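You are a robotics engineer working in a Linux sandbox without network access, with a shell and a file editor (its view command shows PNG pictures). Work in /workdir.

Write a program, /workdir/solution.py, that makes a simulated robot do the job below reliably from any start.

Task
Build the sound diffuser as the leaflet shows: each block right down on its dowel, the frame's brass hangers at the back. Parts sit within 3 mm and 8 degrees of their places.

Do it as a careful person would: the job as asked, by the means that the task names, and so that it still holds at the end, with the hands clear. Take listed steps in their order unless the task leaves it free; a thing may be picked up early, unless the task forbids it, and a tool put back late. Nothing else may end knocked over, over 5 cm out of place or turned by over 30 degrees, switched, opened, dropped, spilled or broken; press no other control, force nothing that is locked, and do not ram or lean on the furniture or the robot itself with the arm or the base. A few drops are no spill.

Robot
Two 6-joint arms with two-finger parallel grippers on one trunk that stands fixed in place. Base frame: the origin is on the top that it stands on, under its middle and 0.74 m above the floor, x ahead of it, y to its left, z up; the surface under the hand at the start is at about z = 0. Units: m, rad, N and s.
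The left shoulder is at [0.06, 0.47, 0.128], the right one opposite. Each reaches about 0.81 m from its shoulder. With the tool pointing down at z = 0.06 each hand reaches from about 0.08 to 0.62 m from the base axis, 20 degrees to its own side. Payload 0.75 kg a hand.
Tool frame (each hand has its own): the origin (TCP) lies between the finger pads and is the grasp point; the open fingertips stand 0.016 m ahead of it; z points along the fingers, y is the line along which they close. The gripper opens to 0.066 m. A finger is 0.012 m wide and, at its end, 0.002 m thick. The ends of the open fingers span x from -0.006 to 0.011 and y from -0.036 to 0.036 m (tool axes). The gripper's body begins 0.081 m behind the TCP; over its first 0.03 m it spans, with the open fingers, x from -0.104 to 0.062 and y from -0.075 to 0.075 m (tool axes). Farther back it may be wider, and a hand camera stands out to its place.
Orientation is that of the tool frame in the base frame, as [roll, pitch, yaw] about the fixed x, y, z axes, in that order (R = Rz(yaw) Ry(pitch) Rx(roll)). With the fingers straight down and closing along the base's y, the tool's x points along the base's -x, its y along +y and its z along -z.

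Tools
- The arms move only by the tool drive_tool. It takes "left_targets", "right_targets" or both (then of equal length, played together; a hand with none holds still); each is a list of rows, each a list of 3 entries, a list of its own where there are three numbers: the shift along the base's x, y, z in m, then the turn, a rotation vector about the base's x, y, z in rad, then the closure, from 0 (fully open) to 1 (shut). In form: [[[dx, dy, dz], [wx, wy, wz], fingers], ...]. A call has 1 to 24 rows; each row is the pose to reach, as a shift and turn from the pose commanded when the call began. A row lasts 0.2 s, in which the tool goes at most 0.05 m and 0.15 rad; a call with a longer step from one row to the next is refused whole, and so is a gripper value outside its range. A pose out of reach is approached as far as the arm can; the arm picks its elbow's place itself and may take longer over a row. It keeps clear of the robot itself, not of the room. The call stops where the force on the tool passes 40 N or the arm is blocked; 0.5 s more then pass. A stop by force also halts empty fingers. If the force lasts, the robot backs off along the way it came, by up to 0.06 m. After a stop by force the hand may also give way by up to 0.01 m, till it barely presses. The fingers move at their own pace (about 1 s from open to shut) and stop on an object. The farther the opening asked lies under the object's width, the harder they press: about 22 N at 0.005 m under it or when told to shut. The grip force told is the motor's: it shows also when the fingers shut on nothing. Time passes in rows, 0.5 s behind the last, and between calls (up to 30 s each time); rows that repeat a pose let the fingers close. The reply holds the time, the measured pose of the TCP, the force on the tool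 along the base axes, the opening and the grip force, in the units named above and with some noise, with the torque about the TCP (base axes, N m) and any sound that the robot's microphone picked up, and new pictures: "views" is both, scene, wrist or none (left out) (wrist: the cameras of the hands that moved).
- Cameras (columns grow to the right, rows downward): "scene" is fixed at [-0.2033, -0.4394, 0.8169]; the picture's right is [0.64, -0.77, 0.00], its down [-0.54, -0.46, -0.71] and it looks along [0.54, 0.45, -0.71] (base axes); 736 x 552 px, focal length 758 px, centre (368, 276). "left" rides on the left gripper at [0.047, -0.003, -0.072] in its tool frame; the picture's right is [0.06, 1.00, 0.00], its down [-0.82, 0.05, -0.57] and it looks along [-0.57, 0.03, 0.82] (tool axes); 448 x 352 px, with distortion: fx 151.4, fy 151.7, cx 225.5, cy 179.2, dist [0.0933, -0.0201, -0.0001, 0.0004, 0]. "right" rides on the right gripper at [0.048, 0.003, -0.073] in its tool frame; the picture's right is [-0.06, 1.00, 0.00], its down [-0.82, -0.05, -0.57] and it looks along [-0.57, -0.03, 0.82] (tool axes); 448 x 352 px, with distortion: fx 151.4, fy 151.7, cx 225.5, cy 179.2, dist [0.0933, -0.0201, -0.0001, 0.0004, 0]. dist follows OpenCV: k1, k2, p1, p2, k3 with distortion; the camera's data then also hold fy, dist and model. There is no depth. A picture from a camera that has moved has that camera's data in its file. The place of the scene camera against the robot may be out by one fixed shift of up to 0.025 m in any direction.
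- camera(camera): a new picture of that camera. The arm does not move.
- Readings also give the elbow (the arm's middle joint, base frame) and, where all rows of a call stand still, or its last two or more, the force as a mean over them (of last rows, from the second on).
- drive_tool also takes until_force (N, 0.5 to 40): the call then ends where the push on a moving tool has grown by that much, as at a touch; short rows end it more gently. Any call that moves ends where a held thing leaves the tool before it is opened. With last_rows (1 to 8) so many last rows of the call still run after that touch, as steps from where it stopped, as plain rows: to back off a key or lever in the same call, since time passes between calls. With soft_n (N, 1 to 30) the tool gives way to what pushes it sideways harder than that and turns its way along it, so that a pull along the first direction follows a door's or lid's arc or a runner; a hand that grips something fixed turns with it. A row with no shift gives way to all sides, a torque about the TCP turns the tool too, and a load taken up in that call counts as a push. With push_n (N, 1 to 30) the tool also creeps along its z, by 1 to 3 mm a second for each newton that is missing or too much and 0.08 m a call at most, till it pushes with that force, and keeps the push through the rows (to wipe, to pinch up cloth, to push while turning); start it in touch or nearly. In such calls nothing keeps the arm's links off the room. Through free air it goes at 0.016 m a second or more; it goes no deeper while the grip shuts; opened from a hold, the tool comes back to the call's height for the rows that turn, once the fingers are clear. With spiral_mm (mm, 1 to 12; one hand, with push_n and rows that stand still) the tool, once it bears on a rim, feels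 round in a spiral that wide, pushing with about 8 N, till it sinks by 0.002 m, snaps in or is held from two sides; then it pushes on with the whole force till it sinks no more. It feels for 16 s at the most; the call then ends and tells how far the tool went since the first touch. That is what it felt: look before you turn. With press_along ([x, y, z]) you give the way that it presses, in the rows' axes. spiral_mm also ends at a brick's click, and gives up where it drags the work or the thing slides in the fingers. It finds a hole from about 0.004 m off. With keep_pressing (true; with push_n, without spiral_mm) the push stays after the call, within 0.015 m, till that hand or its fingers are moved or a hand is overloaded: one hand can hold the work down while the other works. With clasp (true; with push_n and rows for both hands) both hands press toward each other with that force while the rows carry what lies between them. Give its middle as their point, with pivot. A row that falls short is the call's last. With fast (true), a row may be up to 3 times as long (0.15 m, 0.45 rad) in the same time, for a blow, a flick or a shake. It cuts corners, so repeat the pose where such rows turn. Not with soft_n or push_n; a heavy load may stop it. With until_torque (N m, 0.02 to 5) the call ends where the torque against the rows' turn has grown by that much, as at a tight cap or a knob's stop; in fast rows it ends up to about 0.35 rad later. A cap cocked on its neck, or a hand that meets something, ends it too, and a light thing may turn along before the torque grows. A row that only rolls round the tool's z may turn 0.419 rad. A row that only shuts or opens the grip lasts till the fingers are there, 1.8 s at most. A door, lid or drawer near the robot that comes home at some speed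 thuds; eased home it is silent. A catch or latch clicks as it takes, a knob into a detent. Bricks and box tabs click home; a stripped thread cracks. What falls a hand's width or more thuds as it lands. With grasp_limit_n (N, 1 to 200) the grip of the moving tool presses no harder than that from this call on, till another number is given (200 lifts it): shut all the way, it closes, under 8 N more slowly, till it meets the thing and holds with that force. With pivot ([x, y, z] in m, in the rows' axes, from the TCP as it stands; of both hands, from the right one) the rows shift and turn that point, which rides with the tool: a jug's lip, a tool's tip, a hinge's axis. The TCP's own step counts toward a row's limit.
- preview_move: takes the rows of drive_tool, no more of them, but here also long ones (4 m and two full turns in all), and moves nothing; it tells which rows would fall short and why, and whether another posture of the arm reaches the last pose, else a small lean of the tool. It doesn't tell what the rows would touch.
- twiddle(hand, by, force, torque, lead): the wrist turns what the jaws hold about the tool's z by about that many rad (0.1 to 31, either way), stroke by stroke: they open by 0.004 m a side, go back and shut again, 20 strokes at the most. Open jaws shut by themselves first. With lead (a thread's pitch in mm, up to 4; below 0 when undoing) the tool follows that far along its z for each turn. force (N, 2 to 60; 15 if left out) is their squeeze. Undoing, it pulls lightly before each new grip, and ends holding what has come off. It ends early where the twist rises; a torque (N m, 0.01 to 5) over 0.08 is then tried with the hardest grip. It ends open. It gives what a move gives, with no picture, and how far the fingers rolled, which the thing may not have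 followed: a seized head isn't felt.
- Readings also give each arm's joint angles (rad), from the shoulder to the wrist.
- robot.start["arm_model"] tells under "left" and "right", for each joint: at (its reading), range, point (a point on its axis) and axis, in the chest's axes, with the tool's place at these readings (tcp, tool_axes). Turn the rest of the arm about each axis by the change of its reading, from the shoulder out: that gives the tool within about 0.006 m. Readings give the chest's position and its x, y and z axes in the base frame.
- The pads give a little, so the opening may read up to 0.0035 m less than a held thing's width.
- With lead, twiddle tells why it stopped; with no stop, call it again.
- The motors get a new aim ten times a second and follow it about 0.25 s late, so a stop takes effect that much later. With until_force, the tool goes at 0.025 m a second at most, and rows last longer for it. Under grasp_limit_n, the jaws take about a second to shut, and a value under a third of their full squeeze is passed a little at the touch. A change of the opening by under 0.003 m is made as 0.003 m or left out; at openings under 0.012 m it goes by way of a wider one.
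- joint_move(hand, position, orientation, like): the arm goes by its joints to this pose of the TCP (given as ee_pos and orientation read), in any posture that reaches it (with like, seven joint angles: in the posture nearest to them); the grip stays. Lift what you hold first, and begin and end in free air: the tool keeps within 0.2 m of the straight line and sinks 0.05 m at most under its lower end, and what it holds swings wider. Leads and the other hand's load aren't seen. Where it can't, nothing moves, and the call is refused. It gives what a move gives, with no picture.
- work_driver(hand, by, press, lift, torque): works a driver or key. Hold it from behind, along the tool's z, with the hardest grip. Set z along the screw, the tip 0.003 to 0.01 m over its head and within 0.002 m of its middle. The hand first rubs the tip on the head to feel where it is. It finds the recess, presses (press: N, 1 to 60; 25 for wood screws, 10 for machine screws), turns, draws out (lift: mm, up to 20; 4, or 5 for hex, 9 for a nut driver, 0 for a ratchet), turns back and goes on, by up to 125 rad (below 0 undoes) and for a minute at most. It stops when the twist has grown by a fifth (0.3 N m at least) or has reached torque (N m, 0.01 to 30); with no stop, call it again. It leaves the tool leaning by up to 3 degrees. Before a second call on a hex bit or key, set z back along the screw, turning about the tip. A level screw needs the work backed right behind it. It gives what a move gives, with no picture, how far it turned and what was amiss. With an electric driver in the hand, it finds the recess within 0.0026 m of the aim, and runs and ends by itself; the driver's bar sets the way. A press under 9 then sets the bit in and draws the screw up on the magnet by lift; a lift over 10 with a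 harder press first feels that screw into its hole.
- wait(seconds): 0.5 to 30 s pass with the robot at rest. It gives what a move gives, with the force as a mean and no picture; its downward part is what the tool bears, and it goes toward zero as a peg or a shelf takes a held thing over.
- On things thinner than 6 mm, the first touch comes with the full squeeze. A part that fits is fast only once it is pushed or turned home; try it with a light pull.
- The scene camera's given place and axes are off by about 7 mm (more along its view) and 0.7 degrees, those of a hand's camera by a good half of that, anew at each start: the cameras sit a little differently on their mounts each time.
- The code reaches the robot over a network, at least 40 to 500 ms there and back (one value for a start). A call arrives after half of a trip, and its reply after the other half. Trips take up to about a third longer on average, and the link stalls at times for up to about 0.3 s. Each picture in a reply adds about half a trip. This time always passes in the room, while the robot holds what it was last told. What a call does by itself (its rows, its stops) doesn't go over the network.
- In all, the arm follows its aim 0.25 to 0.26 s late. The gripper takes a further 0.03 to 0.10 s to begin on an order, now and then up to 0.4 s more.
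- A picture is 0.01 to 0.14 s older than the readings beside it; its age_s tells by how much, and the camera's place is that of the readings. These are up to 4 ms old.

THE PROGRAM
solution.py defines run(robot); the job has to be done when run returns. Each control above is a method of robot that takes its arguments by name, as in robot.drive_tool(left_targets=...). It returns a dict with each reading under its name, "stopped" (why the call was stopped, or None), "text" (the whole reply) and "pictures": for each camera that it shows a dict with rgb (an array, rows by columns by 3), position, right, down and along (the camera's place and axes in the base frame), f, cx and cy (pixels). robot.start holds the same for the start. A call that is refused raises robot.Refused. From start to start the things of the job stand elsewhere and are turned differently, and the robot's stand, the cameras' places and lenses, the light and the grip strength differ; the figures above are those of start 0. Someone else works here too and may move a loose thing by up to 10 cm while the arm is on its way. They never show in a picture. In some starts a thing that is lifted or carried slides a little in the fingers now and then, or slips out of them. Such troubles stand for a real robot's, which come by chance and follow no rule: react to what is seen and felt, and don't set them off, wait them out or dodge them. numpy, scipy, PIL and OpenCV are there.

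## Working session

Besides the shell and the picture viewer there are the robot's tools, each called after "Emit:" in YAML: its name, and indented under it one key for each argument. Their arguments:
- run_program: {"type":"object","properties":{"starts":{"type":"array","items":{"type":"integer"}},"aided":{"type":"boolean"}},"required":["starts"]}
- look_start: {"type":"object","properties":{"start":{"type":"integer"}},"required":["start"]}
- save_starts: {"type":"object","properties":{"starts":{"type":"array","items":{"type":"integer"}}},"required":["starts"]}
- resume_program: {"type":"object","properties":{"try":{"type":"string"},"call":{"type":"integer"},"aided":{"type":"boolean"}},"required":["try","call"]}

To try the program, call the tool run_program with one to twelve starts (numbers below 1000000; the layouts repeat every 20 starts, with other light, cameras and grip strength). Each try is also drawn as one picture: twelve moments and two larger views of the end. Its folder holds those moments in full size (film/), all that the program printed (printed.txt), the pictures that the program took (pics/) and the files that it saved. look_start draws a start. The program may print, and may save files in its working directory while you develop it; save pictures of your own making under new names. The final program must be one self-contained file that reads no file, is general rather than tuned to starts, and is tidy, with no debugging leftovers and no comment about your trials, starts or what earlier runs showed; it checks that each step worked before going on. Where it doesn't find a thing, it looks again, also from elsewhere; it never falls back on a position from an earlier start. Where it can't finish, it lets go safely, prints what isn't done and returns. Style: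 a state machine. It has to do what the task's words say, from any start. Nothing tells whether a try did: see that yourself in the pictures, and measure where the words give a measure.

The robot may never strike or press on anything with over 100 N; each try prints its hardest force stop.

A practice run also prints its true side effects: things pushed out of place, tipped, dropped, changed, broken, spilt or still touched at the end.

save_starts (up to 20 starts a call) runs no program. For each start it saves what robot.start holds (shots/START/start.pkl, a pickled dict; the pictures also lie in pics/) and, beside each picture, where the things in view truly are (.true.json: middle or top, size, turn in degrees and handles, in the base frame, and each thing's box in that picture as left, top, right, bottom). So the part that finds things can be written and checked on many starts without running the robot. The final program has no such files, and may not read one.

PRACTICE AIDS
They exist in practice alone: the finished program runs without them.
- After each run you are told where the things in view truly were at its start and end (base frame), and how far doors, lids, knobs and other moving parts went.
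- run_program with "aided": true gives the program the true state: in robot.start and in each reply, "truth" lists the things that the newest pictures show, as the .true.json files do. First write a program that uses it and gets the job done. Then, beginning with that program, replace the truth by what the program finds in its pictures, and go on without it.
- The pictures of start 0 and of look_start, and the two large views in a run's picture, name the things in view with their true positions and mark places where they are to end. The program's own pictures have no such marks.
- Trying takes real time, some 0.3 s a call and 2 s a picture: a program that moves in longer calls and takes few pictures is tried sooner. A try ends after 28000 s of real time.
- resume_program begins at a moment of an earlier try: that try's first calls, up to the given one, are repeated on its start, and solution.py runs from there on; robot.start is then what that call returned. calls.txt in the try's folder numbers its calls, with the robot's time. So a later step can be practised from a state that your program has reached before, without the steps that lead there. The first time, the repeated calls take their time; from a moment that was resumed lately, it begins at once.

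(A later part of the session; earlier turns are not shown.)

```bash
cd /workdir; cat src/50_search.py
```

```text
# ---------------------------------------------------------------- searching

def upright_poses(places, z, yaws):
    """A stack of upright poses: each of the places at each of the yaws."""
    poses = np.tile(np.array([upright(0, 0, z, yaw) for yaw in yaws]), (len(places), 1, 1))
    poses[:, :2, 3] = np.repeat(places, len(yaws), axis=0)
    return poses


def grid(middle, reach, step):
    offsets = np.arange(-reach, reach + step / 2, step)
    return np.stack(np.meshgrid(offsets, offsets), -1).reshape(-1, 2) + middle[:2]


def ratings(thing, poses, picture, blur, others=()):
    """How well the picture's colours and edges agree with a thing at each of many poses (0 to 1)."""
    (points, directions, faces), (spots, normals, colours) = thing.marks()
    eye, result = picture.camera[:3, 3], np.zeros(len(poses))

    def shown(marks, pixels, inside):
        clear = cast(others, eye, marks.reshape(-1, 3))[0].reshape(inside.shape) > 1 if others else True
        return inside & clear & (picture.at(picture.covered, pixels) == 0)

    for first in range(0, len(poses), 2000):
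        index = np.arange(first, min(first + 2000, len(poses)))
        axes, places = poses[index, :3, :3].transpose(0, 2, 1), poses[index, None, :3, 3]
        local_eye = (eye - places) @ poses[index, :3, :3]
        marks = spots @ axes + places
        pixels, inside = picture.project(marks)
        facing = np.maximum(0, (unit(local_eye - spots) * normals).sum(-1) - 0.1)
        weights = facing * shown(marks, pixels, inside)
        colour = (weights * picture.at(picture.colours, pixels, colours)).sum(1) / (
            0.8 * weights.sum(1) + 0.2 * facing.sum(1) + 1e-6)
        good = colour > 0.5
        marks = points @ axes[good] + places[good]
        pixels, inside, across = picture.across(marks, directions @ axes[good])
        facing = (((local_eye[good] - points)[:, :, None] * faces).sum(-1) > 0).any(-1)
        weights = facing & shown(marks, pixels, inside)
        edge = (weights * picture.strength(pixels, across, blur)).sum(1) / (
            0.7 * weights.sum(1) + 0.3 * facing.sum(1) + 1e-6)
        result[index[good]] = colour[good] * edge
    return result


def polished(thing, start, picture, others, steps):
    """Climbs from a pose to the best rated one near it, by ever smaller random steps."""
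    random, rating = np.random.default_rng(0), 0.0
    for scale, blur in ((1.0, 1.8), (0.7, 1.5), (0.4, 1.1), (0.2, 1.0)):
        moves = np.r_[np.zeros((1, 6)), random.normal(size=(200, 6)) @ steps * scale]
        poses = np.tile(start, (len(moves), 1, 1))
        poses[:, :3, :3] = Rotation.from_rotvec(moves[:, 3:]).as_matrix() @ start[:3, :3]
        poses[:, :3, 3] += moves[:, :3]
        rated = ratings(thing, poses, picture, blur, others)
        start, rating = poses[rated.argmax()], rated.max()
    return start, rating


def on_dowels(start, picture):
    """Moves a pose of the bare frame till its dowels lie on the small light spots near them."""
    feet = np.array([cell_place(cell) + UP * 0.011 for cell in CELLS])
    firmness = np.diag(1 / spread(0.02, 0.06))
    for reach in (9, 9, 7, 5, 4, 3):
        points = carry(start, feet)
        pixels, inside = picture.project(points)
        offsets = picture.spots() - pixels[:, None]
        offsets = offsets[np.arange(len(feet)), length(offsets).argmin(1)]
        weights = inside * np.exp(-(length(offsets) / reach) ** 2)
        slopes = np.stack([picture.project(carry(nudged(start, step * 1e-5), feet))[0] - pixels
                           for step in np.eye(6)], -1) * 1e5
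        start = nudged(start, np.linalg.lstsq(np.r_[(slopes * weights[:, None, None]).reshape(-1, 6), firmness],
                                              np.r_[(offsets * weights[:, None]).ravel(), np.zeros(6)], rcond=None)[0])
    return start


def best_poses(poses, rated, count, apart, least):
    """The best rated poses that lie apart from each other."""
    rated, best = rated.copy(), []
    while len(best) < count and len(rated) and rated.max() > least:
        best.append(poses[rated.argmax()])
        rated[length(poses[:, :3, 3] - best[-1][:3, 3]) < apart] = 0
    return best


def find_fingers(model, arm, picture):
    """Finds where the camera sits on the hand from the outline of the open fingers."""
    picture.camera = arm.camera
    points, directions = finger_lines(arm)
    sideways, deep = np.arange(-0.009, 0.0091, 0.001), np.arange(-0.021, 0.0211, 0.0015)
    shifts = np.array(list(itertools.product(sideways, sideways, deep))) @ arm.mount[:3, :3].T
    pixels, _, normals = picture.across(points - (shifts @ arm.pose[:3, :3].T)[:, None], directions)
    arm.mount = nudged(arm.mount, np.r_[shifts[picture.strength(pixels, normals, 1.8).mean(1).argmax()], 0, 0, 0])
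    model.confirm(arm, picture, arm, 1.5)


def frame_sightings(frame, picture, middle, reach, yaws, others):
    """The poses near the given place at which the picture may show the frame, the best first."""
    poses = upright_poses(grid(middle, reach, 0.006), 0, yaws)
    starts = best_poses(poses, ratings(frame, poses, picture, 2.5, others), 5, 0.02, 0.05)
    steps = np.diag(spread((0.004, 0.004, 0.009), 0.04))
    found = [polished(frame, start, picture, others, steps) for start in starts]
    found = [seen for seen, rating in sorted(found, key=lambda item: -item[1])[:3] if rating > 0.25]
    return found if frame.seated else found + [on_dowels(seen, picture) for seen in found]


def hanger_votes(frame, picture):
    """How much brass the picture shows behind the frame's +y side and behind its -y side."""
    patch = np.array(list(itertools.product(np.arange(0.055, 0.095, 0.002), np.arange(0.074, 0.1, 0.002), [0.003])))
    votes = []
    for side in (1, -1):
        pixels, inside = picture.project(carry(frame.pose, np.r_[patch * (1, side, 1), patch * (-1, side, 1)]))
        votes.append((picture.at(picture.brass, pixels) * inside).mean())
    return np.array(votes)


def find_leaflet(model, picture):
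    """Finds the foot of the leaflet, which leans on its stand behind the frame, and enters it as an obstacle."""
    xs = np.arange(0.115, 0.4, 0.004) + model.frame.place[0]
    ys = np.arange(-0.4, 0.4, 0.01) + model.frame.place[1]
    pixels, inside = picture.project(np.stack([*np.meshgrid(xs, ys), np.zeros((len(ys), len(xs)))], -1))
    white = cv2.blur(picture.at(picture.paper, pixels) * inside, (5, 1)) > 0.55
    feet = np.c_[xs[white.argmax(1)], ys][white.any(1)]
    best = feet[:0]
    for a, b in itertools.combinations(feet[::3], 2):
        slope = (b[0] - a[0]) / (b[1] - a[1])
        near = feet[abs(feet[:, 0] - a[0] - slope * (feet[:, 1] - a[1])) < 0.008]
        best = near if len(near) > len(best) and abs(slope) < 0.5 else best
    if len(best) >= 12:
        line, middle = np.polyfit(best[:, 1], best[:, 0], 1), (best[0, 1] + best[-1, 1]) / 2
        half = max(0.21, 0.42 - (best[-1, 1] - best[0, 1]) / 2)
        foot = upright(np.polyval(line, middle), middle, 0, -np.arctan(line[0])) @ pose(turn((0, 30 * DEG, 0)))
        model.fixtures.append(Fixture(foot @ pose(None, (0.045, 0, 0)), box(0.05, half, 0, 0.3)))
    return len(best) >= 12


def overlapping(block, at, others):
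    """Whether a block at this pose would stand in another thing."""
    points = carry(at, np.array([(x, y, block.length * z) for x in (-0.014, 0, 0.014) for y in (-0.014, 0, 0.014)
                                 for z in (0.2, 0.5, 0.8)]))
    return any(distance(points, other.pose, other.boxes) < 0 for other in others)


def standing_sightings(kind, picture, middle, reach, others):
    """The poses near the given place at which the picture may show an upright block, with ratings."""
    block, places = Block(kind), grid(middle, reach, 0.005)
    tops = np.c_[places, np.full(len(places), TRAY_Z + block.length)]
    pixels, keep = picture.project(tops)
    keep &= (picture.at(picture.colours, pixels, kind) > 0.5) & (picture.at(picture.covered, pixels) == 0)
    keep &= cast(others, picture.camera[:3, 3], tops)[0] > 1
    poses = upright_poses(places[keep], TRAY_Z, np.arange(6) * 15 * DEG)
    starts = best_poses(poses, ratings(block, poses, picture, 1.8, others), 8, 0.02, 0.2)
    steps = np.diag(spread((0.003, 0.003, 0.002), (0, 0, 0.1)))
    return [(*polished(block, start, picture, others, steps), kind) for start in starts]


def find_frame(model, arm, picture, yaws):
    """Looks for the frame round where it should be, or ahead of the camera. Gives whether it is found."""
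    frame, saved, best = model.frame, model.saved(), (0.72, None)
    new = frame.local is None
    middle = arm.camera[:3, 3] + (0.06, 0, 0) if new else frame.place
    others = [block for block in model.things[1:] if block.parent is not frame]
    for seen in frame_sightings(frame, picture, middle, 0.13, yaws, others):
        if new:
            model.put(frame, None, upright(*seen[:2, 3], 0, yaw_of(seen)), spread((0, 0, 2e-4), (1e-4, 1e-4, 0)))
        if new or arm.registered:
            model.loosen(frame, spread((0.1, 0.1, 0), (0, 0, 1)))
        model.sight(arm, frame, seen)
        best = max(best, (model.confirm(arm, picture, frame, 2.5), model.saved()), key=lambda item: item[0])
        model.restore(saved)
        model.aim(arm, picture)
    if best[1]:
        model.restore(best[1])
        arm.registered = True
    return best[1] is not None


def find_near(model, arm, picture, thing, leeway):
    """Looks for a thing that has shifted a little. The leeway is in its parent's axes. Gives whether it is found."""
    saved = model.saved()
    model.aim(arm, picture)
    others = [other for other in model.things if thing not in (other, other.parent)]
    axes = np.eye(3) if thing.parent is None else thing.parent.pose[:3, :3]
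    seen = polished(thing, thing.pose, picture, others, leeway[:, None] * np.kron(np.eye(2), axes.T))[0]
    model.loosen(thing, 2 * leeway)
    model.sight(arm, thing, seen)
    found = model.confirm(arm, picture, thing, 2.5) > SURE
    if not found:
        model.restore(saved)
    return found


def find_standing(model, arm, picture, middle, reach):
    """Looks for the lost blocks as upright ones, the plainest first. Gives the blocks that it found."""
    found = []
    for least in (0.6, 0.45, 0.35):
        model.aim(arm, picture)
        kinds = {block.kind for block in model.lost}
        others = model.things + model.fixtures
        sightings = [each for kind in kinds for each in standing_sightings(kind, picture, middle, reach, others)]
        for seen, rating, kind in sorted(sightings, key=lambda item: -item[1]):
            block = next((block for block in model.lost if block.kind == kind), None)
            if rating < least or block is None or overlapping(block, seen, model.things + model.fixtures):
                continue
            saved = model.saved()
            model.put(block, None, upright(*seen[:2, 3], TRAY_Z, yaw_of(seen)),
                      spread((0.03, 0.03, 0.0015), (0.002, 0.002, 0.1)))
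            model.sight(arm, block, seen)
            if model.confirm(arm, picture, block, 2.0) > 0.68:
                found.append(block)
            else:
                model.restore(saved)
    return found


def flat_turns():
    """The rotations of a block that stands or lies flat."""
    return ([turn(UP * yaw * DEG) for yaw in range(0, 90, 15)]
            + [turn(UP * yaw * DEG) @ turn((0, np.pi / 2, 0)) for yaw in range(0, 180, 12)])


def tilted_turns():
    """The rotations of a block that leans on something."""
    return [turn(UP * yaw) @ turn((0, tilt * DEG, 0)) @ turn(UP * (roll * DEG - yaw * (tilt < 30)))
            for tilt, count in ((18, 6), (36, 12), (54, 16), (72, 18), (90, 18))
            for yaw in np.arange(count) * 2 * np.pi / count for roll in (0, 22.5, 45, 67.5)
            if tilt < 90 or roll and yaw < np.pi]


def resting_poses(block, room, middle, reach):
    """Poses of a block that has come to rest near a place: flat ones all over, tilted ones near other things."""
    step, rim = 0.005, 12
    count = round(reach / step) + rim
    places = grid(middle, count * step, step).reshape(2 * count + 1, -1, 2)
    relief = np.maximum(room.heights(places.reshape(-1, 2)), TRAY_Z / 2).reshape(places.shape[:2])
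    near = np.ones((2 * round(block.length / 2 / step) + 5,) * 2)
    uneven = cv2.dilate(relief, near) - cv2.erode(relief, near) > 0.008
    rows, columns = np.mgrid[rim:len(places) - rim, rim:len(places) - rim].reshape(2, -1)
    core = np.array([HALF, HALF, block.length / 2]) - 0.004
    skin = lattice(*[(-half, half, round(half / 0.004) + 1) for half in core])
    skin, poses = skin[(abs(skin) > core - 1e-6).any(1)], []
    for rotations, keep in ((flat_turns(), slice(None)), (tilted_turns(), uneven[rows, columns])):
        row, column = rows[keep], columns[keep]
        for rotation in rotations:
            points = skin @ rotation.T
            x, y = np.round(points[:, :2] / step).astype(int).T
            z = (relief[row[:, None] + y, column[:, None] + x] - points[:, 2]).max(1, initial=0) + 0.004
            poses.append(np.tile(pose(rotation), (len(z), 1, 1)))
            poses[-1][:, :3, 3] = np.c_[places[row, column], z] - rotation[:, 2] * block.length / 2
    return np.concatenate(poses)


def fallen_sightings(model, picture, kind, middle, reach):
    """The poses near the given place at which the picture may show a block in any position, the best first."""
    block, others, eye = Block(kind), model.things + model.fixtures, picture.camera[:3, 3]
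    poses = resting_poses(block, Room(model), middle, reach)
    for share in (0.5, 0.15, 0.85):
        points = poses[:, :3, 3] + poses[:, :3, 2] * block.length * share
        pixels, keep = picture.project(points)
        keep &= picture.at(picture.colours, pixels, kind) > 0.5
        if share == 0.5:
            keep &= picture.at(picture.covered, pixels) == 0
            owners = cast(others, eye, points[keep])[1]
            keep[keep] = np.array([other.colour != kind for other in others] + [True])[owners]
        poses = poses[keep]
    poses = poses[np.argsort(-ratings(block, poses, picture, 2.2))[:3000]]
    rated, starts = ratings(block, poses, picture, 2.2, others), []
    for _ in range(10):
        if rated.max(initial=0) > 0.2:
            starts.append(poses[rated.argmax()])
            ends = [poses[:, :3, 3] + poses[:, :3, 2] * block.length * share for share in (0, 1)]
            rated[sum(length(end - end[rated.argmax()]) for end in ends) < 0.02] = 0
    found = []
    for seen in starts:
        for size in (1.0, 0.5):
            seen, rating = polished(block, seen, picture, others, size * np.diag(spread(0.003, 0.08)))
        if not overlapping(block, seen, others):
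            found.append((seen, rating))
    return sorted(found, key=lambda item: -item[1])


def suspects(model, picture, kind):
    """The places at which a picture from above may show a lost block of a kind, the likeliest first."""
    places = []
    for seen, rating in fallen_sightings(model, picture, kind, picture.camera[:3, 3] + (0.06, 0, 0), 0.15):
        place = carry(seen, UP * LENGTHS[kind] / 2)
        if rating > 0.4 and all(length(place - other) > 0.035 for other in places):
            places.append(place)
    return places[:3]


def find_fallen(model, arm, picture, block, place):
    """Looks for a lost block in any position close to a place. Gives whether it is found."""
    saved, best = model.saved(), (0.68, None)
    model.aim(arm, picture)
    for seen, _ in fallen_sightings(model, picture, block.kind, place, 0.035)[:5]:
        model.put(block, None, seen, spread(0.005, 0.08))
        best = max(best, (model.confirm(arm, picture, block, 2.5), model.saved()), key=lambda item: item[0])
        model.restore(saved)
    if best[1]:
        model.restore(best[1])
    return best[1] is not None


def hole_shade(model, picture, at):
    """How dark the middle of a block's foot at this pose is against the wood round it; None if it doesn't show."""
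    eye, angles = picture.camera[:3, 3], np.arange(12) * np.pi / 6
    circle = np.c_[np.cos(angles), np.sin(angles), 0 * angles]
    points = carry(at, np.r_[circle * 0.0015, circle * 0.011])
    pixels, shown = picture.project(points)
    shown &= cast(model.things, eye, points)[0] > 0.99
    shown &= picture.at(picture.covered, pixels) == 0
    slant = unit(eye - at[:3, 3]) @ -at[:3, 2]
    if not shown.all() or slant * 0.008 * picture.focal[0] / length(eye - at[:3, 3]) < 3:
        return None
    light = picture.at(picture.rgb, pixels).sum(1)
    return light[:12].mean() / np.median(light[12:])
```

```bash
cd /workdir; cat src/60_room.py src/70_body.py
```

```text
# ---------------------------------------------------------------- planning

PAD = np.array([0.003, 0.0, 0.008])     # the middle of the pads' touch on a block, in tool axes
WIDE, LOOSE = 0.048, 0.045              # the least opening to take a block, and that to let it go
HOVER = 0.022                           # the room under a block or the fingertips before they go down
PALM = np.vstack([lattice((-0.104, 0.062, 9), (-0.075, 0.075, 8), (-0.111, -0.081, 2)),
                  carry(pose(turn((0, -35 * DEG, 0)), (0.047, 0, -0.072)),
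                        lattice((-0.023, 0.023, 4), (-0.023, 0.023, 4), (-0.025, 0.003, 2))),
                  lattice((-0.04, 0.04, 3), (-0.04, 0.04, 3), (-0.24, -0.15, 3))])


def hand_points(opening):
    """Points on the outside of a hand in tool axes: the wedges of the fingers, then the body, the camera and the wrist."""
    fingers = np.vstack([
        lattice((-0.006 - 0.37 * back, 0.011 + 0.2 * back, 3), (opening / 2, opening / 2 + 0.003 + 0.42 * back, 2),
                (0.0175 - back, 0.0175 - back, 1))
        for back in (0, 0.005, 0.01, 0.016, 0.023, 0.03, 0.04, 0.052, 0.066, 0.08, 0.095)])
    return np.vstack([fingers, fingers * (1, -1, 1), PALM])


def block_points(block, held):
    """Points on a held block in tool axes."""
    return carry(held, lattice((-HALF, HALF, 4), (-HALF, HALF, 4), (0, block.length, 5)))


def grip(lean, height):
    """A block's pose in tool axes when the hand leans so against it and the pads touch it at that height."""
    axes = pointing(0, lean * DEG)
    return inverse(pose(axes, UP * height - axes @ PAD))


def top_grips(block):
    """The grips that can put a block on a dowel, each with a cost. Deep ones are the cheapest."""
    grips = []
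    for lean, depth in itertools.product((0, 8, 15, 22, 30), (0.027, 0.0195, 0.016)):
        tip = min(pointing(0, lean * DEG)[2] @ ((x, 0, 0.0175) - PAD) for x in (-0.002, 0.01))
        if depth < block.length - 0.009:
            grips.append((abs(lean - 15) * 0.05 + (0.027 - depth) * 150, grip(lean, block.length - depth - tip)))
    return grips


def turning_grips(block):
    """Grips from all round, to turn a block over. Those near its middle are the cheapest."""
    aside = max(0.0, block.length / 2 - 0.02)
    grips = [(abs(shift) * 20, pose(None, (0, 0, 0.004)) @ grip(lean, block.length / 2 + shift))
             for lean in range(-180, 180, 10) for shift in {-aside, 0.0, aside}]
    return [(cost, held) for cost, held in grips if distance(PALM, held, block.boxes) > 0.01]


def quarter_turns(at):
    """The four poses in which a block fills the same place."""
    return [at @ upright(0, 0, 0, k * np.pi / 2) for k in range(4)]


def backed(tool, height):
    """The tool drawn back upwards, but square to the line along which the fingers close."""
    return pose(None, unit(UP - tool[:3, 1] * tool[2, 1]) * height) @ tool


class Room:
    """The obstacles as they stand now, apart from the things left out."""

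    def __init__(self, model, *left_out):
        self.things = [Fixture(thing.pose, *thing.boxes) for thing in model.things + model.fixtures
                       if thing not in left_out and not isinstance(thing.parent, Arm)]
        if model.frame.local is not None and model.frame not in left_out:
            low, high = box(DOWEL_RADIUS, DOWEL_RADIUS, 0, DOWEL)
            self.things.append(Fixture(model.frame.pose, *[(cell_place(cell) + low, cell_place(cell) + high)
                                                           for cell in CELLS]))
        self.radii = np.array([length(abs(np.array(thing.boxes)).max(1)).max() for thing in self.things])
        self.places = np.array([thing.place for thing in self.things])

    def clearance(self, points, tools, least=0.04, table=True):
        """The least room (up to the given one) round points in tool axes with the tool at each of the poses."""
        for tool in tools:
            moved = carry(tool, points)
            least = min(least, moved[:, 2].min()) if table else least
            for number in np.flatnonzero(length(self.places - tool[:3, 3]) < self.radii + 0.2):
                near = length(moved - self.places[number]) < self.radii[number] + max(least, 0)
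                if near.any():
                    least = min(least, distance(moved[near], self.things[number].pose, self.things[number].boxes))
        return least

    def heights(self, places):
        """How high the obstacles stand at these places of the table."""
        sky = np.r_[places.mean(0), 100.0]
        return (1 - np.minimum(cast(self.things, sky, np.c_[places, np.zeros(len(places))])[0], 1)) * sky[2]

    def headroom(self, points, tool, margin):
        """How far the tool has to rise for the points to be above all that lies near them."""
        for rise in np.arange(0, 0.2, 0.005):
            if self.clearance(points, [raised(tool, rise)]) >= margin:
                return rise
        return 0.2

    def route(self, arm, goal, points, margin=0.02):
        """Paths of postures from the arm's pose to the goal: straight up, across, and straight down."""
        end, best = arm.posture(goal), (-1.0, None)
        if end is None:
            return None
        rises = (0, 0.02, 0.04, 0.06, 0.085, 0.11, 0.14)
        ups, downs = ([arm.line(raised(tool, rise), joints) for rise in rises]
                      for tool, joints in ((arm.pose, arm.joints), (goal, end)))
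        ups, downs = ([path for path in paths if path is not None] or [joints[None]]
                      for paths, joints in ((ups, arm.joints), (downs, end)))
        for up, down in sorted(itertools.product(ups, downs), key=lambda both: len(both[0]) + len(both[1])):
            for tuck in (0, 0.25):
                shares = np.linspace(0, 1, int(abs(down[-1] - up[-1]).max() / 0.06) + 3)[:, None]
                swing = up[-1] + shares * (down[-1] - up[-1]) + np.sin(shares * np.pi) * tuck * np.array(
                    [0, -1, 0.3, 0, 0.7, 0])
                if max(map(arm.elbow_out, swing)) > max(arm.bound, arm.elbow_out(swing[0])) + 0.01:
                    continue
                room = self.clearance(points, [arm.true_chain(joints)[0] for joints in swing])
                if room > best[0]:
                    best = room, [path for path in (up, swing, down[::-1]) if abs(path[-1] - path[0]).max() > 1e-3]
                if room >= margin:
                    return best[1]
        return best[1] if best[0] > 0.004 else None


def access(arm, room, block, at, held, opening, spare=0.0):
    """The cheapest quarter turn in which the arm gets down to a block's pose, and its cost. A plan asks for
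    some reach and room to spare."""
    best = None, np.inf
    for quarter, turned in enumerate(quarter_turns(at)):
        tool = turned @ inverse(held)
        if tool[2, 2] > -0.45 + 10 * spare or abs(tool[2, 1]) > 0.75 or arm.stretch(tool) > REACH - spare:
            continue
        clear = room.clearance(hand_points(opening), [backed(tool, rise) for rise in (0, 0.02, 0.05)])
        lowest = carry(tool, PALM)[:, 2].min()
        if clear < 0.0015 + spare / 3 or lowest < TRAY_RIM + spare / 3:
            continue
        top = raised(tool, max(0.055, room.headroom(block_points(block, held), tool, HOVER)) + spare)
        joints = arm.posture(top)
        if joints is None or arm.stretch(top) > REACH - spare or arm.line(tool, joints) is None:
            continue
        cost = (max(0, 0.01 - clear) * 200 + max(0, arm.stretch(top) - 0.54) * 40 + max(0, 0.75 + tool[2, 2]) * 8
                + max(0, 0.03 - lowest) * 80 + abs(joints[3]) * 0.5 + abs(joints[5]) * 0.3)
        best = min(best, (quarter, cost), key=lambda item: item[1])
    return best


def usable(arm, room, block, at, grips, opening):
    """Those of the grips with which the arm gets down to a block's pose, with that cost added, cheapest first."""
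    grips = [(cost + access(arm, room, block, at, held, opening, 0.005)[1], held) for cost, held in grips]
    return sorted([each for each in grips if each[0] < np.inf], key=lambda each: each[0])


def transfers(arm, room, block, start, goal, grips):
    """Those of the grips with which the arm takes the block from one pose to another, cheapest first."""
    if max(length(at[:3, 3] - arm.shoulder) for at in (start, goal)) > REACH + WRIST:
        return []
    return usable(arm, room, block, start, usable(arm, room, block, goal, grips, LOOSE), WIDE)


def frame_ways(frame):
    """Ways for the tool to lift the frame by its two middle dowels, turn it square with its hangers at the
    back and put it down. Each is a list of poses; those that move it least come first."""
    start, angle = frame.pose, wrapped(-np.pi / 2 - yaw_of(frame.pose))
    for nearer, spin, side in itertools.product((0, 0.02, 0.04), (angle, angle - np.sign(angle) * 2 * np.pi), (1, -1)):
        axes = pointing(side * np.pi / 2, 0)
        tool = pose(axes, UP * (FLOOR_Z + 0.0125) - axes @ PAD)
        lifted = [upright(start[0, 3] - nearer, start[1, 3], 0.03, yaw_of(start) + spin * share)
                  for share in np.linspace(0, 1, 9)]
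        yield [at @ tool for at in [start, raised(start, 0.03)] + lifted]


def passes(frame, cell):
    """The heights at which a block meets something on its way down to a cell. With each comes the offset from
    the dowel that leaves the most room there, and that the taller neighbours allow."""
    offsets, rooms = grid(np.zeros(2), 0.0018, 0.0003), []
    for other, block in frame.seated.items():
        step = np.array([other[1] - cell[1], cell[0] - other[0]])
        if abs(step).max() == 1:
            rooms.append((block.length, np.where(step, PITCH - 2 * HALF - offsets * step, -1).max(1)))
    result = []
    for height in sorted({top for top, _ in rooms}, reverse=True):
        ahead = np.min([room for top, room in rooms if top == height], axis=0)
        squeeze = sum(np.minimum(room + 0.0002, 0) for top, room in rooms if top > height)
        result.append((height, offsets[(np.minimum(ahead, 0.0026) + 3 * squeeze - 0.2 * length(offsets)).argmax()]))
    return result + [(DOWEL, np.zeros(2))]


class Ground:
    """Where a block may be stood: where pictures have shown the bare table, and where blocks stood at first."""

    def __init__(self):
        self.points = lattice((0.05, 0.6, 56), (-0.8, 0.8, 161), (0, 0, 1)).reshape(56, 161, 3)
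        self.bare = np.zeros((56, 161), np.uint8)
        self.stands = []

    def watch(self, picture):
        pixels, shown = picture.project(self.points)
        shown &= (picture.at(picture.covered, pixels) == 0) & (length(self.points - picture.camera[:3, 3]) < 0.45)
        self.bare[shown] = picture.at(picture.table, pixels)[shown] > 0.5

    def extent(self, side):
        """How far the table has been seen to go to one side."""
        return (self.points[0, self.bare.sum(0) >= 5, 1] * side).max(initial=0)

    def spots(self, room, arms):
        """Free places that lie apart from each other. Those with more room and nearer the arms come first."""
        free = cv2.blur(self.bare.astype(np.float32), (9, 9), borderType=cv2.BORDER_CONSTANT) > 0.96
        places = np.vstack([self.points[::2, ::2][free[::2, ::2]]] + self.stands)
        rooms = np.array([room.clearance(UP[None] * 0.02, [pose(None, place)], 0.09, False) for place in places])
        ways = np.max([abs(length(places - arm.shoulder) - 0.38) for arm in arms], axis=0)
        rated = np.where(rooms > 0.045, 1 + 2 * rooms - ways, 0)
        return best_poses(np.array([pose(None, place) for place in places]), rated, 8, 0.05, 0)


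# ---------------------------------------------------------------- driving

class Setback(Exception):
    """A step did not work out."""


class Body:
    """The robot as the job uses it. One arm works at a time; it moves by true poses and keeps the model up to date."""

    def __init__(self, robot):
        self.robot = robot
        self.arms = [Arm(name, robot.start) for name in ("left", "right")]
        self.model = Model(self.arms)
        self.ground = Ground()
        self.picture = None
        self.stopped = None

    @property
    def load(self):
        """The block in the working hand, or None."""
        return next((block for block in self.model.blocks if block.parent is self.arm), None)

    def take_in(self, reply):
        arm = self.arm
        self.model.read(reply)
        self.stopped = reply.get("stopped")
        data = reply.get("pictures", {}).get(arm.name)
        if data:
            first = arm.table is None
            if first:
                arm.table = table_colour(data["rgb"])
            self.picture = Picture(data, arm.table)
            if first:
                find_fingers(self.model, arm, self.picture)
            self.model.aim(arm, self.picture)

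    def send(self, commands, look=False):
        """Drives through commanded poses. Gives whether it got to their end without a stop."""
        arm = self.arm
        rows = [arm.command]
        for command in commands:
            step = gap(command, rows[-1])
            parts = int(max(length(step[:3]) / 0.048, length(step[3:]) / 0.145)) + 1
            rows += [nudged(rows[-1], step * (k + 1) / parts) for k in range(parts)]
        for first in range(1, len(rows), 24):
            steps = [gap(row, arm.command) for row in rows[first:first + 24]]
            targets = [[step[:3].tolist(), step[3:].tolist(), arm.closure] for step in steps]
            views = {"views": "wrist"} if look and first + 24 >= len(rows) else {}
            self.take_in(self.robot.drive_tool(**{arm.name + "_targets": targets}, **views))
            arm.command = nudged(arm.command, steps[-1])
            if self.stopped:
                arm.command = arm.command_for(arm.joints)
                arm.trail_covariance[-6:, -6:] += np.diag(spread(0.008, 0.02) ** 2)
                return False
        return True

    def follow(self, paths, speed=0.04, look=False, free=True):
        """Drives along paths of postures. A free move is one that should touch nothing."""
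        arm = self.arm
        arm.way = arm.joints, paths[-1][-1] if paths else arm.joints
        commands = [command for path in paths for command in arm.commands(path, speed)] or [arm.command]
        if not self.send(commands + commands[-1:], look):
            raise Setback("the %s arm was stopped: %s" % (arm.name, self.stopped))
        if self.load and abs(arm.opening - 2 * HALF) > 0.008:
            raise Setback("the block has left the fingers")
        if free and paths:
            arm.learn_trail()

    def move(self, goal, speed=0.03, **options):
        """Moves the tool straight to the goal."""
        path = self.arm.line(goal, self.arm.joints)
        if path is None:
            raise Setback("the %s arm does not reach that far" % self.arm.name)
        self.follow([path], speed, **options)

    def travel(self, goal, look=False):
        """Moves the tool to the goal over all obstacles."""
        arm, block = self.arm, self.load
        points = hand_points(max(arm.opening, FULL_OPENING * (1 - arm.closure)))
        if block:
            points = np.vstack([points, block_points(block, block.local)])
        paths = Room(self.model).route(arm, goal, points)
        if paths is None:
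            raise Setback("the %s arm finds no way" % arm.name)
        self.follow(paths, look=look)

    def set_opening(self, opening):
        self.arm.closure = 1 - opening / FULL_OPENING
        self.send([self.arm.command_for(self.arm.joints)] * 2)

    def lower_to_touch(self, depth):
        """Lowers the tool by that much at most, till it meets something."""
        arm = self.arm
        rows = [[[0.0, 0.0, -way], [0.0, 0.0, 0.0], arm.closure] for way in np.linspace(0, depth, 13)[1:].tolist()]
        self.take_in(self.robot.drive_tool(**{arm.name + "_targets": rows}, until_force=8))
        arm.command = arm.command_for(arm.joints) if self.stopped else raised(arm.command, -depth)

    def park(self, arm):
        """Takes an arm out of the other one's way, unless it is there."""
        self.arm = arm
        if arm.pose[1, 3] * arm.side < 0.36 or arm.pose[2, 3] < 0.18:
            self.travel(pose(pointing(0, 0), (0.27, 0.42 * arm.side, 0.25)))

    def use(self, arm):
        self.park(self.arms[arm is self.arms[0]])
        self.arm = arm

    def keep_over_table(self):
        """Keeps the working arm from going out past the end of the table, where a wall may be."""
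        arm = self.arm
        end = max(self.ground.extent(arm.side), arm.bound + 0.08)
        arm.bound = end - 0.08
        self.model.fixtures.append(Fixture(upright(0.2, (end + 0.04) * arm.side, 0, 0), box(0.5, 0.05, 0, 0.6)))

    def free_at(self, goal, room):
        """Whether the open hand can be at a pose with reach and room to spare."""
        return (self.arm.stretch(goal) < REACH - 0.012 and room.clearance(hand_points(FULL_OPENING), [goal]) > 0.018
                and self.arm.posture(goal) is not None)

    def view(self, x, y, z, yaw=0.0, lean=0.0):
        """A pose above the table, or the nearest one at which the hand is free."""
        room, shifts = Room(self.model), lattice((-0.21, 0.21, 29), (-0.21, 0.21, 29), (0, 0.09, 4))
        for shift in shifts[length(shifts).argsort()]:
            goal = pose(pointing(yaw, lean), shift + (x, y, z))
            if self.free_at(goal, room):
                return goal
        raise Setback("the %s arm gets no view of a place" % self.arm.name)

    def lookout(self, *where):
        """Takes in a picture from above the table."""
        self.travel(self.view(*where), look=True)
        self.watch()
        self.ground.watch(self.picture)

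    def gaze(self, target, normal, distances, leans=(0, 20, 35)):
        """Takes in a picture of a point from as nearly along a normal as may be. Gives whether it could."""
        arm, room, views = self.arm, Room(self.model), []
        for yaw, lean, way in itertools.product(np.arange(-6, 6) * 30 * DEG, leans, distances):
            axes = pointing(yaw, lean * DEG)
            goal = pose(axes, target - axes @ (arm.mount[:3, 3] + UP * way))
            eye = target - axes[:, 2] * way
            hidden = cast(self.model.things, eye, target + lattice(*[(-0.012, 0.012, 2)] * 3))[0] < 1 - 0.03 / way
            views.append((axes[:, 2] @ normal + 3 * way + 0.05 * abs(yaw) + hidden.mean(), goal))
        for _, goal in sorted(views, key=lambda view: view[0])[:60]:
            if self.free_at(goal, room):
                self.travel(goal, look=True)
                self.watch()
                return True
        return False

    def watch(self):
        return self.model.watch(self.arm, self.picture)

    def shown(self, thing, leeway):
        """Whether the last picture shows a thing where it is thought to be, or else within the leeway of that."""
        if (thing.match or 0) < SURE and find_near(self.model, self.arm, self.picture, thing, leeway):
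            self.watch()
        return (thing.match or 0) >= SURE

    def sees(self, thing, leeway):
        self.watch()
        return self.shown(thing, leeway)
```

```bash
cd /workdir; cat src/80_job.py
```

```text
# ---------------------------------------------------------------- the job

SLID = spread((0.001, 0.0003, 0.001), (0.3 * DEG, 1.2 * DEG, 0.5 * DEG))    # how a block may shift in the fingers
PUSHED = spread((0.001, 0.001, 0), (0, 0, 0.4 * DEG))                       # and the frame when it is touched
FEELERS = np.array([(0, 0), (0, 0), (1, 0), (-1, 0), (0, 1), (0, -1)]) * 0.001
BLOCKED = 5.5                   # the push in N at which a block stands on something
PATIENCE = 12                   # setbacks and detours with no block seated, after which the job is given up
DOWEL_SPAN = PITCH + 2 * DOWEL_RADIUS


class Job(Body):
    """The state machine. Each state is a method that gives the next one."""

    def __init__(self, robot):
        super().__init__(robot)
        self.frame = self.model.frame
        self.block = self.held = None   # the block to be taken, with its planned pose in tool axes,
        self.cell = self.spot = None    # and where that goes: to a cell, or else to a pose on the table
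        self.quarter = 0                # the quarter turn in which the block is taken or put
        self.last_seen = np.array([0.3, 0.0, 0.0])
        self.fruitless = 0              # setbacks and detours since a block was last seated
        self.fumbles = 0                # setbacks with the block that is in the hand
        self.inspected = False

    def run(self):
        state = self.survey
        while state and self.fruitless < PATIENCE + 6:
            try:
                state = state()
            except (Setback, self.robot.Refused) as trouble:
                print("Setback:", trouble)
                self.fruitless += 1
                self.fumbles += 1
                state = self.recover
        self.report()

    # ---- looking round

    def survey(self):
        """Finds the frame with each arm's camera, and with it the arm's errors; then the leaflet and the blocks."""
        for arm in self.arms:
            self.use(arm)
            self.locate_frame()
            x, y = self.frame.place[:2]
            if arm is self.arms[0]:
                self.read_hangers()
                self.lookout(x - 0.02, y + 0.02, 0.2, 0, 25 * DEG)
                find_leaflet(self.model, self.picture)
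            self.lookout(x, y + 0.05 * arm.side, 0.2, -arm.side * 70 * DEG, 15 * DEG)
            for ahead, aside in ((0.03, 0.25), (0.08, 0.31)):
                self.scan(x + ahead, y + aside * arm.side)
            self.keep_over_table()
        self.ground.stands = [block.place for block in self.model.loose]
        return self.search

    def locate_frame(self):
        """Looks for the frame from one place after another, at last in every direction."""
        known = self.frame.local is not None
        x, y = self.frame.place[:2] if known else (0.28, 0.07)
        yaw = yaw_of(self.frame.pose) if known else -np.pi / 2
        for widest in (24, 88):
            for ahead, aside in ((0.01, 0.02), (-0.06, 0), (0.07, 0), (0, 0.08), (0, -0.08), (-0.11, 0.03)):
                self.travel(self.view(x + ahead, y + aside * self.arm.side, 0.25), look=True)
                if find_frame(self.model, self.arm, self.picture, yaw + np.arange(-widest, widest + 1, 4) * DEG):
                    return self.watch()
        raise Setback("the frame is not to be seen")

    def read_hangers(self):
        """Looks on which side the bare frame's hangers are."""
        x, y = self.frame.place[:2]
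        votes = np.zeros(2)
        for ahead in (0.03, -0.03, 0.09):
            self.lookout(x + ahead, y, 0.22)
            votes += hanger_votes(self.frame, self.picture)
            if abs(votes[1] - votes[0]) > 0.05:
                break
        if votes[1] > votes[0]:
            self.frame.local = self.frame.local @ upright(0, 0, 0, np.pi)

    def scan(self, x, y):
        """Looks down near a place. Forgets the loose blocks that are gone, and finds those that stand there."""
        self.lookout(x, y, 0.24)
        camera = self.arm.camera[:3, 3]
        for block in self.model.loose:
            if block.match is not None and block.match < 0.45 and length((block.place - camera)[:2]) < 0.2:
                self.model.lose(block)
        picture, found = self.picture, find_standing(self.model, self.arm, self.picture, camera + (0.05, 0, 0), 0.17)
        if found:
            self.watch()
        for block in [block for block in found if (block.match or 0) < 0.85]:
            self.lookout(*block.place[:2], 0.18)
            if (block.match or 0) < SURE:
                self.model.lose(block)
        return picture

    def search(self):
        """Looks for lost blocks, first where the last one was seen and then all over the table."""
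        border = self.frame.place[1] - 0.06
        places = sorted(itertools.product((0.14, 0.28, 0.4), np.arange(-0.37, 0.5, 0.14)), key=lambda place: (
            length(place - self.last_seen[:2]) + 0.15 * ((place[1] < border) != (self.last_seen[1] < border))))
        first = self.last_seen[:2] - (turn(UP * 2.4 * self.fruitless) @ (0.02, 0, 0))[:2]
        for x, y in [first] + places:
            if not self.model.lost:
                break
            self.use(self.arms[int(y < border)])
            picture = self.scan(x, y)
            for kind in {block.kind for block in self.model.lost}:
                for place in suspects(self.model, picture, kind):
                    for block in [block for block in self.model.lost if block.kind == kind][:1]:
                        self.examine(block, place)
        return self.choose

    def examine(self, block, place):
        """Looks closely for a lost block at a place. Then checks it from the side, and finds the end with the hole."""
        if not (self.gaze(place, UP, (0.17, 0.21, 0.25)) and find_fallen(self.model, self.arm, self.picture, block, place)):
            return
        for end in sorted((block.pose, block.flipped(block.pose)), key=lambda end: end[2, 2]):
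            if end[2, 2] < 0.3 and self.gaze(end[:3, 3], -end[:3, 2], (0.13, 0.16, 0.2), (20, 35, 50)):
                if (block.match or 0) < 0.72:
                    return self.model.lose(block)
                if self.read_hole(block) is not None:
                    return

    def read_hole(self, block):
        """Swaps a block's ends if the last picture shows that its hole is in the other one. Gives whether it
        had to, or None if the picture shows neither end."""
        for is_top, end in enumerate((block.pose, block.flipped(block.pose))):
            shade = hole_shade(self.model, self.picture, end)
            if shade is not None:
                swap = (shade < 0.8) == is_top
                if swap:
                    self.model.put(block, None, block.flipped(block.pose), spread(0.001, 1 * DEG))
                return swap
        return None

    # ---- turning the frame

    def turn_frame(self):
        """Lifts the bare frame by its two middle dowels and turns it till the hangers are at the back."""
        frame, model = self.frame, self.model
        self.use(min(self.arms, key=lambda arm: length(arm.shoulder - frame.place)))
        arm, room = self.arm, Room(model, frame)
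        outline = np.vstack([rectangle(FRAME_OUTER, z, 0.01)[0] for z in (0, RIM_Z)])
        for way in frame_ways(frame):
            held = inverse(way[0]) @ frame.pose
            if arm.traces(way) and room.clearance(np.vstack([carry(held, outline), PALM]), way[1:]) > 0.006:
                break
        else:
            raise Setback("the frame has no room to turn")
        arm.closure = 0.0
        for height in (0.06, 0.02):
            self.travel(raised(frame.pose @ inverse(held), height), look=True)
            if not self.sees(frame, 4 * PUSHED):
                raise Setback("the frame is not where it was")
        self.move(frame.pose @ inverse(held), speed=0.01)
        self.set_opening(0.0)
        if abs(arm.opening - DOWEL_SPAN) > 0.005:
            raise Setback("the fingers have missed the dowels")
        model.put(frame, arm, held, np.zeros(6))
        for tool in way[1:]:
            self.move(tool, free=False)
        return self.lower_frame

    def lower_frame(self):
        """Puts the frame down where it hangs, and looks how it lies."""
        arm, frame = self.arm, self.frame
        held, flat = frame.local, upright(*frame.place[:2], 0, yaw_of(frame.pose))
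        self.model.put(frame, None, flat, spread((0.01, 0.01, 2e-4), (1e-4, 1e-4, 0.05)))
        if abs(arm.opening - DOWEL_SPAN) < 0.005:
            self.move(flat @ inverse(held), speed=0.006, free=False)
        self.set_opening(FULL_OPENING)
        self.move(raised(arm.pose, 0.06), free=False)
        self.locate_frame()
        self.read_hangers()
        self.fruitless += 1
        return self.choose

    # ---- choosing the next move

    def cell_pose(self, cell):
        return self.frame.pose @ pose(None, cell_place(cell))

    def open_cells(self, kind):
        return [cell for cell in CELLS if cell not in self.frame.seated and LEAFLET[cell[0]][cell[1]] == kind]

    def hangers_at_back(self):
        return abs(wrapped(yaw_of(self.frame.pose) + np.pi / 2)) < 25 * DEG

    def in_frame(self, block):
        """Whether a part of a loose block lies over the inside of the frame."""
        points = block_points(block, inverse(self.frame.pose) @ block.pose)
        return (abs(points[:, :2]) < FRAME_INNER).all(1).any()

    def choose(self):
        """Picks the next move: a block of the leaflet's present step to a cell, or else a detour."""
        kinds = [kind for kind in range(4) if self.open_cells(kind)]
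        if self.fruitless >= PATIENCE:
            return self.finish
        if not kinds:
            return self.inspect
        if not self.frame.seated and not self.hangers_at_back():
            return self.turn_frame
        due = [block for block in self.model.loose if block.kind == kinds[0]]
        strays = [block for block in self.model.loose if self.in_frame(block)]
        blocks = strays or due
        if not blocks:
            raise Setback("no %s block is to be seen" % NAMES[kinds[0]])
        if len(strays) < 2 and self.plan_seating([block for block in blocks if block in due]):
            return self.approach
        self.fruitless += 1
        if any(self.plan_detour(block) for block in blocks) or any(self.plan_clearing(block) for block in blocks):
            return self.approach
        for block in blocks:
            self.last_seen = block.place
            self.model.lose(block)
        raise Setback("no arm gets at the %s block" % NAMES[blocks[0].kind])

    def adopt(self, arm, block, grips, cell, spot):
        """Takes up a plan with the first of the grips, if there is any."""
        if grips:
            self.use(arm)
            self.block, self.held, self.cell, self.spot = block, grips[0][1], cell, spot
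        return bool(grips)

    def plan_seating(self, blocks):
        """Plans to take one of the blocks straight to a cell. Each arm begins on its own side."""
        def rank(option):
            arm, block, cell = option
            return ((block.place[1] - self.frame.place[1]) * arm.side < 0, arm is not self.arm,
                    -self.cell_pose(cell)[1, 3] * arm.side, block.place[0])

        options = [(arm, block, cell) for arm in self.arms for block in blocks for cell in self.open_cells(block.kind)]
        return any(self.adopt(arm, block, transfers(arm, Room(self.model, block), block, block.pose,
                                                    self.cell_pose(cell), top_grips(block)), cell, None)
                   for arm, block, cell in sorted(options, key=rank))

    def plan_detour(self, block, any_spot=False):
        """Plans to stand a block up where an arm can take it on to a cell, or else to lay it down where it can
        be stood up."""
        room = Room(self.model, block)
        standing = [spot @ upright(0, 0, 0, yaw) for spot in self.ground.spots(room, self.arms) for yaw in (0, np.pi / 4)]
        lying = [spot @ upright(0, 0, HALF, yaw) @ pose(turn((0, np.pi / 2, 0)), (-block.length / 2, 0, 0))
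                 for spot in standing[:6] for yaw in np.arange(4) * np.pi / 2]
        cells = [self.cell_pose(cell) for cell in self.open_cells(block.kind)]
        grips = top_grips(block) if tilt_of(block.pose) < 10 * DEG else turning_grips(block)
        arms = [(arm, usable(arm, room, block, block.pose, grips, WIDE))
                for arm in sorted(self.arms, key=lambda arm: length(arm.shoulder - block.place))]
        for spots, goals, next_grips in ((standing, cells, top_grips(block)), (lying, standing[:6], turning_grips(block))):
            for spot, (arm, grips) in itertools.product(spots, arms):
                grips = usable(arm, room, block, spot, grips, LOOSE)
                if grips and (any_spot or any(transfers(each, room, block, spot, goal, next_grips)
                                              for goal in goals for each in self.arms)):
                    return self.adopt(arm, block, grips, None, spot)
        return False

    def plan_clearing(self, block):
        """Plans to take away a neighbour that keeps the hands from a block."""
        others = sorted(self.model.loose, key=lambda other: length(other.middle - block.middle))[1:5]
        grips = top_grips(block) + turning_grips(block)
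        for count in range(1, len(others) + 1):
            room = Room(self.model, block, *others[:count])
            if any(usable(arm, room, block, block.pose, grips, WIDE) for arm in self.arms):
                return any(self.plan_detour(other, True) for other in others[:count][::-1])
        return False

    # ---- taking a block

    def grip_pose(self, height=0.0):
        return backed(quarter_turns(self.block.pose)[self.quarter] @ inverse(self.held), height)

    def approach(self):
        """Goes above the block and checks that it is still there."""
        arm, block, room = self.arm, self.block, Room(self.model, self.block)
        self.last_seen = block.place
        self.quarter = access(arm, room, block, block.pose, self.held, WIDE)[0]
        if self.quarter is None:
            raise Setback("the hand has no room at the block")
        spare = room.clearance(hand_points(WIDE), [self.grip_pose()]) - (WIDE / 2 - HALF)
        arm.closure = 1 - (WIDE + np.clip(spare, 0, 0.012)) / FULL_OPENING
        for height in (0.055, 0.04):
            self.travel(self.grip_pose(height), look=True)
            if self.sees(block, spread((0.002, 0.002, 0), (0, 0, 2 * DEG))):
                if self.read_hole(block):
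                    raise Setback("the block is the wrong way round")
                return self.grasp
        self.model.lose(block)
        raise Setback("the block is not where it was")

    def grasp(self):
        arm, block, model = self.arm, self.block, self.model
        self.move(self.grip_pose(0.03))
        self.move(self.grip_pose(), look=True)
        if not self.sees(block, spread((0.002, 0.002, 0), (0, 0, 2 * DEG))):
            raise Setback("the block is not between the fingers")
        if length(gap(self.grip_pose(), arm.pose)[:3]) > 0.002:
            self.move(self.grip_pose())
        self.set_opening(0.0)
        if abs(arm.opening - 2 * HALF) > 0.004:
            raise Setback("the fingers have missed the block")
        held = inverse(arm.pose) @ quarter_turns(block.pose)[self.quarter]
        held[1, 3] = 0
        model.put(block, arm, held, spread(0.002, 2 * DEG))
        self.fumbles = 0
        rise = Room(model).headroom(block_points(block, held), arm.pose, HOVER)
        self.move(raised(arm.pose, max(rise, 0.03)), look=True)
        self.check_block()
        return self.bring

    # ---- putting it down

    def goal(self):
        return quarter_turns(self.spot if self.cell is None else self.cell_pose(self.cell))[self.quarter]

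    def put_pose(self, height, offset=(0, 0)):
        shift = pose(None, self.frame.pose[:3, :2] @ offset + UP * height)
        return shift @ self.goal() @ inverse(self.block.local)

    def misfit(self, offset=(0, 0)):
        """How the held block lies against its goal."""
        return gap(self.block.pose, pose(None, self.frame.pose[:3, :2] @ offset) @ self.goal())

    def check_block(self):
        """Takes in the last picture, and makes sure of how the block sits in the fingers."""
        self.model.loosen(self.block, SLID)
        if not self.sees(self.block, 5 * SLID):
            raise Setback("the block is not in the fingers as it was")

    def check_both(self):
        """Likewise, and makes sure of the frame if the block is on its way into it."""
        self.model.loosen(self.frame, PUSHED)
        self.check_block()
        if self.cell and not self.shown(self.frame, 4 * PUSHED):
            raise Setback("the frame is not where it was")

    def bring(self):
        """Carries the block till it hovers over its goal."""
        arm, block, room = self.arm, self.block, Room(self.model)
        self.quarter = 0
        self.quarter = access(arm, room, block, self.goal(), block.local, LOOSE)[0]
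        if self.quarter is None:
            raise Setback("the hand has no room at the goal")
        rise = room.headroom(block_points(block, block.local), self.put_pose(0), HOVER)
        self.travel(self.put_pose(max(rise, HOVER)), look=True)
        self.check_both()
        return self.insert if self.cell else self.set_down

    def line_up(self, height, offset):
        """Brings the block's foot to a height, and by sight to an offset from the dowel."""
        for attempt in range(4):
            self.move(self.put_pose(height, offset), speed=0.01, look=attempt == 0)
            if attempt == 0:
                self.check_both()
            misfit = self.misfit(offset)
            if length(misfit[:2]) < 0.0012 + 0.0003 * attempt and length(misfit[3:]) < (1 + 0.3 * attempt) * DEG:
                break

    def push_past(self, height, offset):
        """Lowers the block gently. Gives whether its foot gets under the height."""
        for beyond in (0.003, 0.006, 0.009):
            self.move(self.put_pose(height - beyond, offset), speed=0.005, free=False)
            if self.misfit()[2] < height:
                return True
            if self.arm.force[2] > BLOCKED:
                break
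        self.move(raised(self.arm.pose, 0.007), speed=0.005, free=False)
        return False

    def insert(self):
        """Takes the block down past its neighbours' tops and onto the dowel, a short push at a time."""
        for height, offset in passes(self.frame, self.cell):
            for feeler in FEELERS:
                self.line_up(height + 0.005, offset + feeler)
                if self.push_past(height - 0.0035, offset + feeler):
                    break
            else:
                raise Setback("the block does not go down")
        return self.press

    def press(self):
        """Pushes the block down to the frame's floor."""
        for depth in (0.004, 0.007, 0.01):
            self.move(self.put_pose(-depth), speed=0.006, free=False, look=True)
            self.check_both()
            if self.misfit()[2] < 0.0016:
                return self.release
        raise Setback("the block sticks on its dowel")

    def set_down(self):
        self.line_up(0.008, np.zeros(2))
        self.move(self.put_pose(-0.003), speed=0.005, free=False)
        return self.release

    def release(self):
        """Lets go, withdraws and checks how the block stands."""
        arm, block, model, goal = self.arm, self.block, self.model, self.goal()
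        self.last_seen = goal[:3, 3]
        self.set_opening(LOOSE)
        if self.cell:
            model.seat(block, self.cell, goal)
            model.loosen(self.frame, PUSHED)
        else:
            model.put(block, None, goal, spread(0.001, 1 * DEG))
        self.move(raised(arm.pose, 0.045), look=True)
        seen, misfit = self.sees(block, spread(0.002, 3 * DEG)), self.misfit()
        if not seen or self.cell and (length(misfit[:3]) > 0.003 or length(misfit[3:]) > 5 * DEG):
            model.lose(block)
            raise Setback("the block is not where it was put")
        if self.cell:
            self.fruitless = 0
        return self.choose

    # ---- trouble, and the end

    def recover(self):
        """Gets the hand clear and finds out how things stand."""
        arm, model = self.arm, self.model
        if self.frame.parent is arm:
            return self.lower_frame
        if self.load and abs(arm.opening - 2 * HALF) > 0.008:
            self.last_seen = self.load.middle
            model.lose(self.load)
        if self.load and self.fumbles > 4:
            return self.let_go
        if not self.load:
            self.set_opening(np.clip(arm.opening + 0.004, LOOSE, FULL_OPENING))
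        for rise in np.arange(0.17 - arm.pose[2, 3], 0.005, -0.02):
            if arm.line(raised(arm.pose, rise), arm.joints) is not None:
                self.move(raised(arm.pose, rise), free=False)
                break
        if self.load and (self.fumbles > 2 or self.fruitless >= PATIENCE):
            return self.stow
        if self.fruitless >= PATIENCE:
            return self.finish
        if not all(each.registered for each in self.arms):
            return self.survey
        self.locate_frame()
        return self.bring if self.load else self.search

    def stow(self):
        """Finds a place on the table for a held block that doesn't get to its goal."""
        block, room = self.block, Room(self.model)
        self.cell = None
        for spot, yaw in itertools.product(self.ground.spots(room, [self.arm]), (0, np.pi / 4)):
            self.spot = spot @ upright(0, 0, 0, yaw)
            if usable(self.arm, room, block, self.spot, [(0, block.local)], LOOSE):
                return self.bring
        return self.let_go

    def let_go(self):
        """The last resort with a held block: lowers it till it touches something, and opens the fingers."""
        arm, block = self.arm, self.block
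        self.last_seen = block.middle
        self.lower_to_touch(block_points(block, block.pose)[:, 2].min() + 0.005)
        self.model.lose(block)
        self.set_opening(LOOSE)
        return self.recover

    def inspect(self):
        """Looks at the whole diffuser from above."""
        self.lookout(*self.frame.place[:2], 0.24)
        if not self.shown(self.frame, 4 * PUSHED):
            raise Setback("the diffuser does not look as it should")
        self.inspected = True
        return self.finish

    def finish(self):
        for arm in self.arms:
            self.park(arm)

    def report(self):
        """Prints what is not done."""
        if self.frame.local is None or not self.hangers_at_back():
            print("Not done: the frame does not lie with its hangers at the back.")
        for kind, name in enumerate(NAMES):
            if self.open_cells(kind):
                print("Not done: %d of the %s blocks." % (len(self.open_cells(kind)), name))
        print("The diffuser is built." if self.inspected else "The diffuser has not passed the last look.")


def run(robot):
    Job(robot).run()
```

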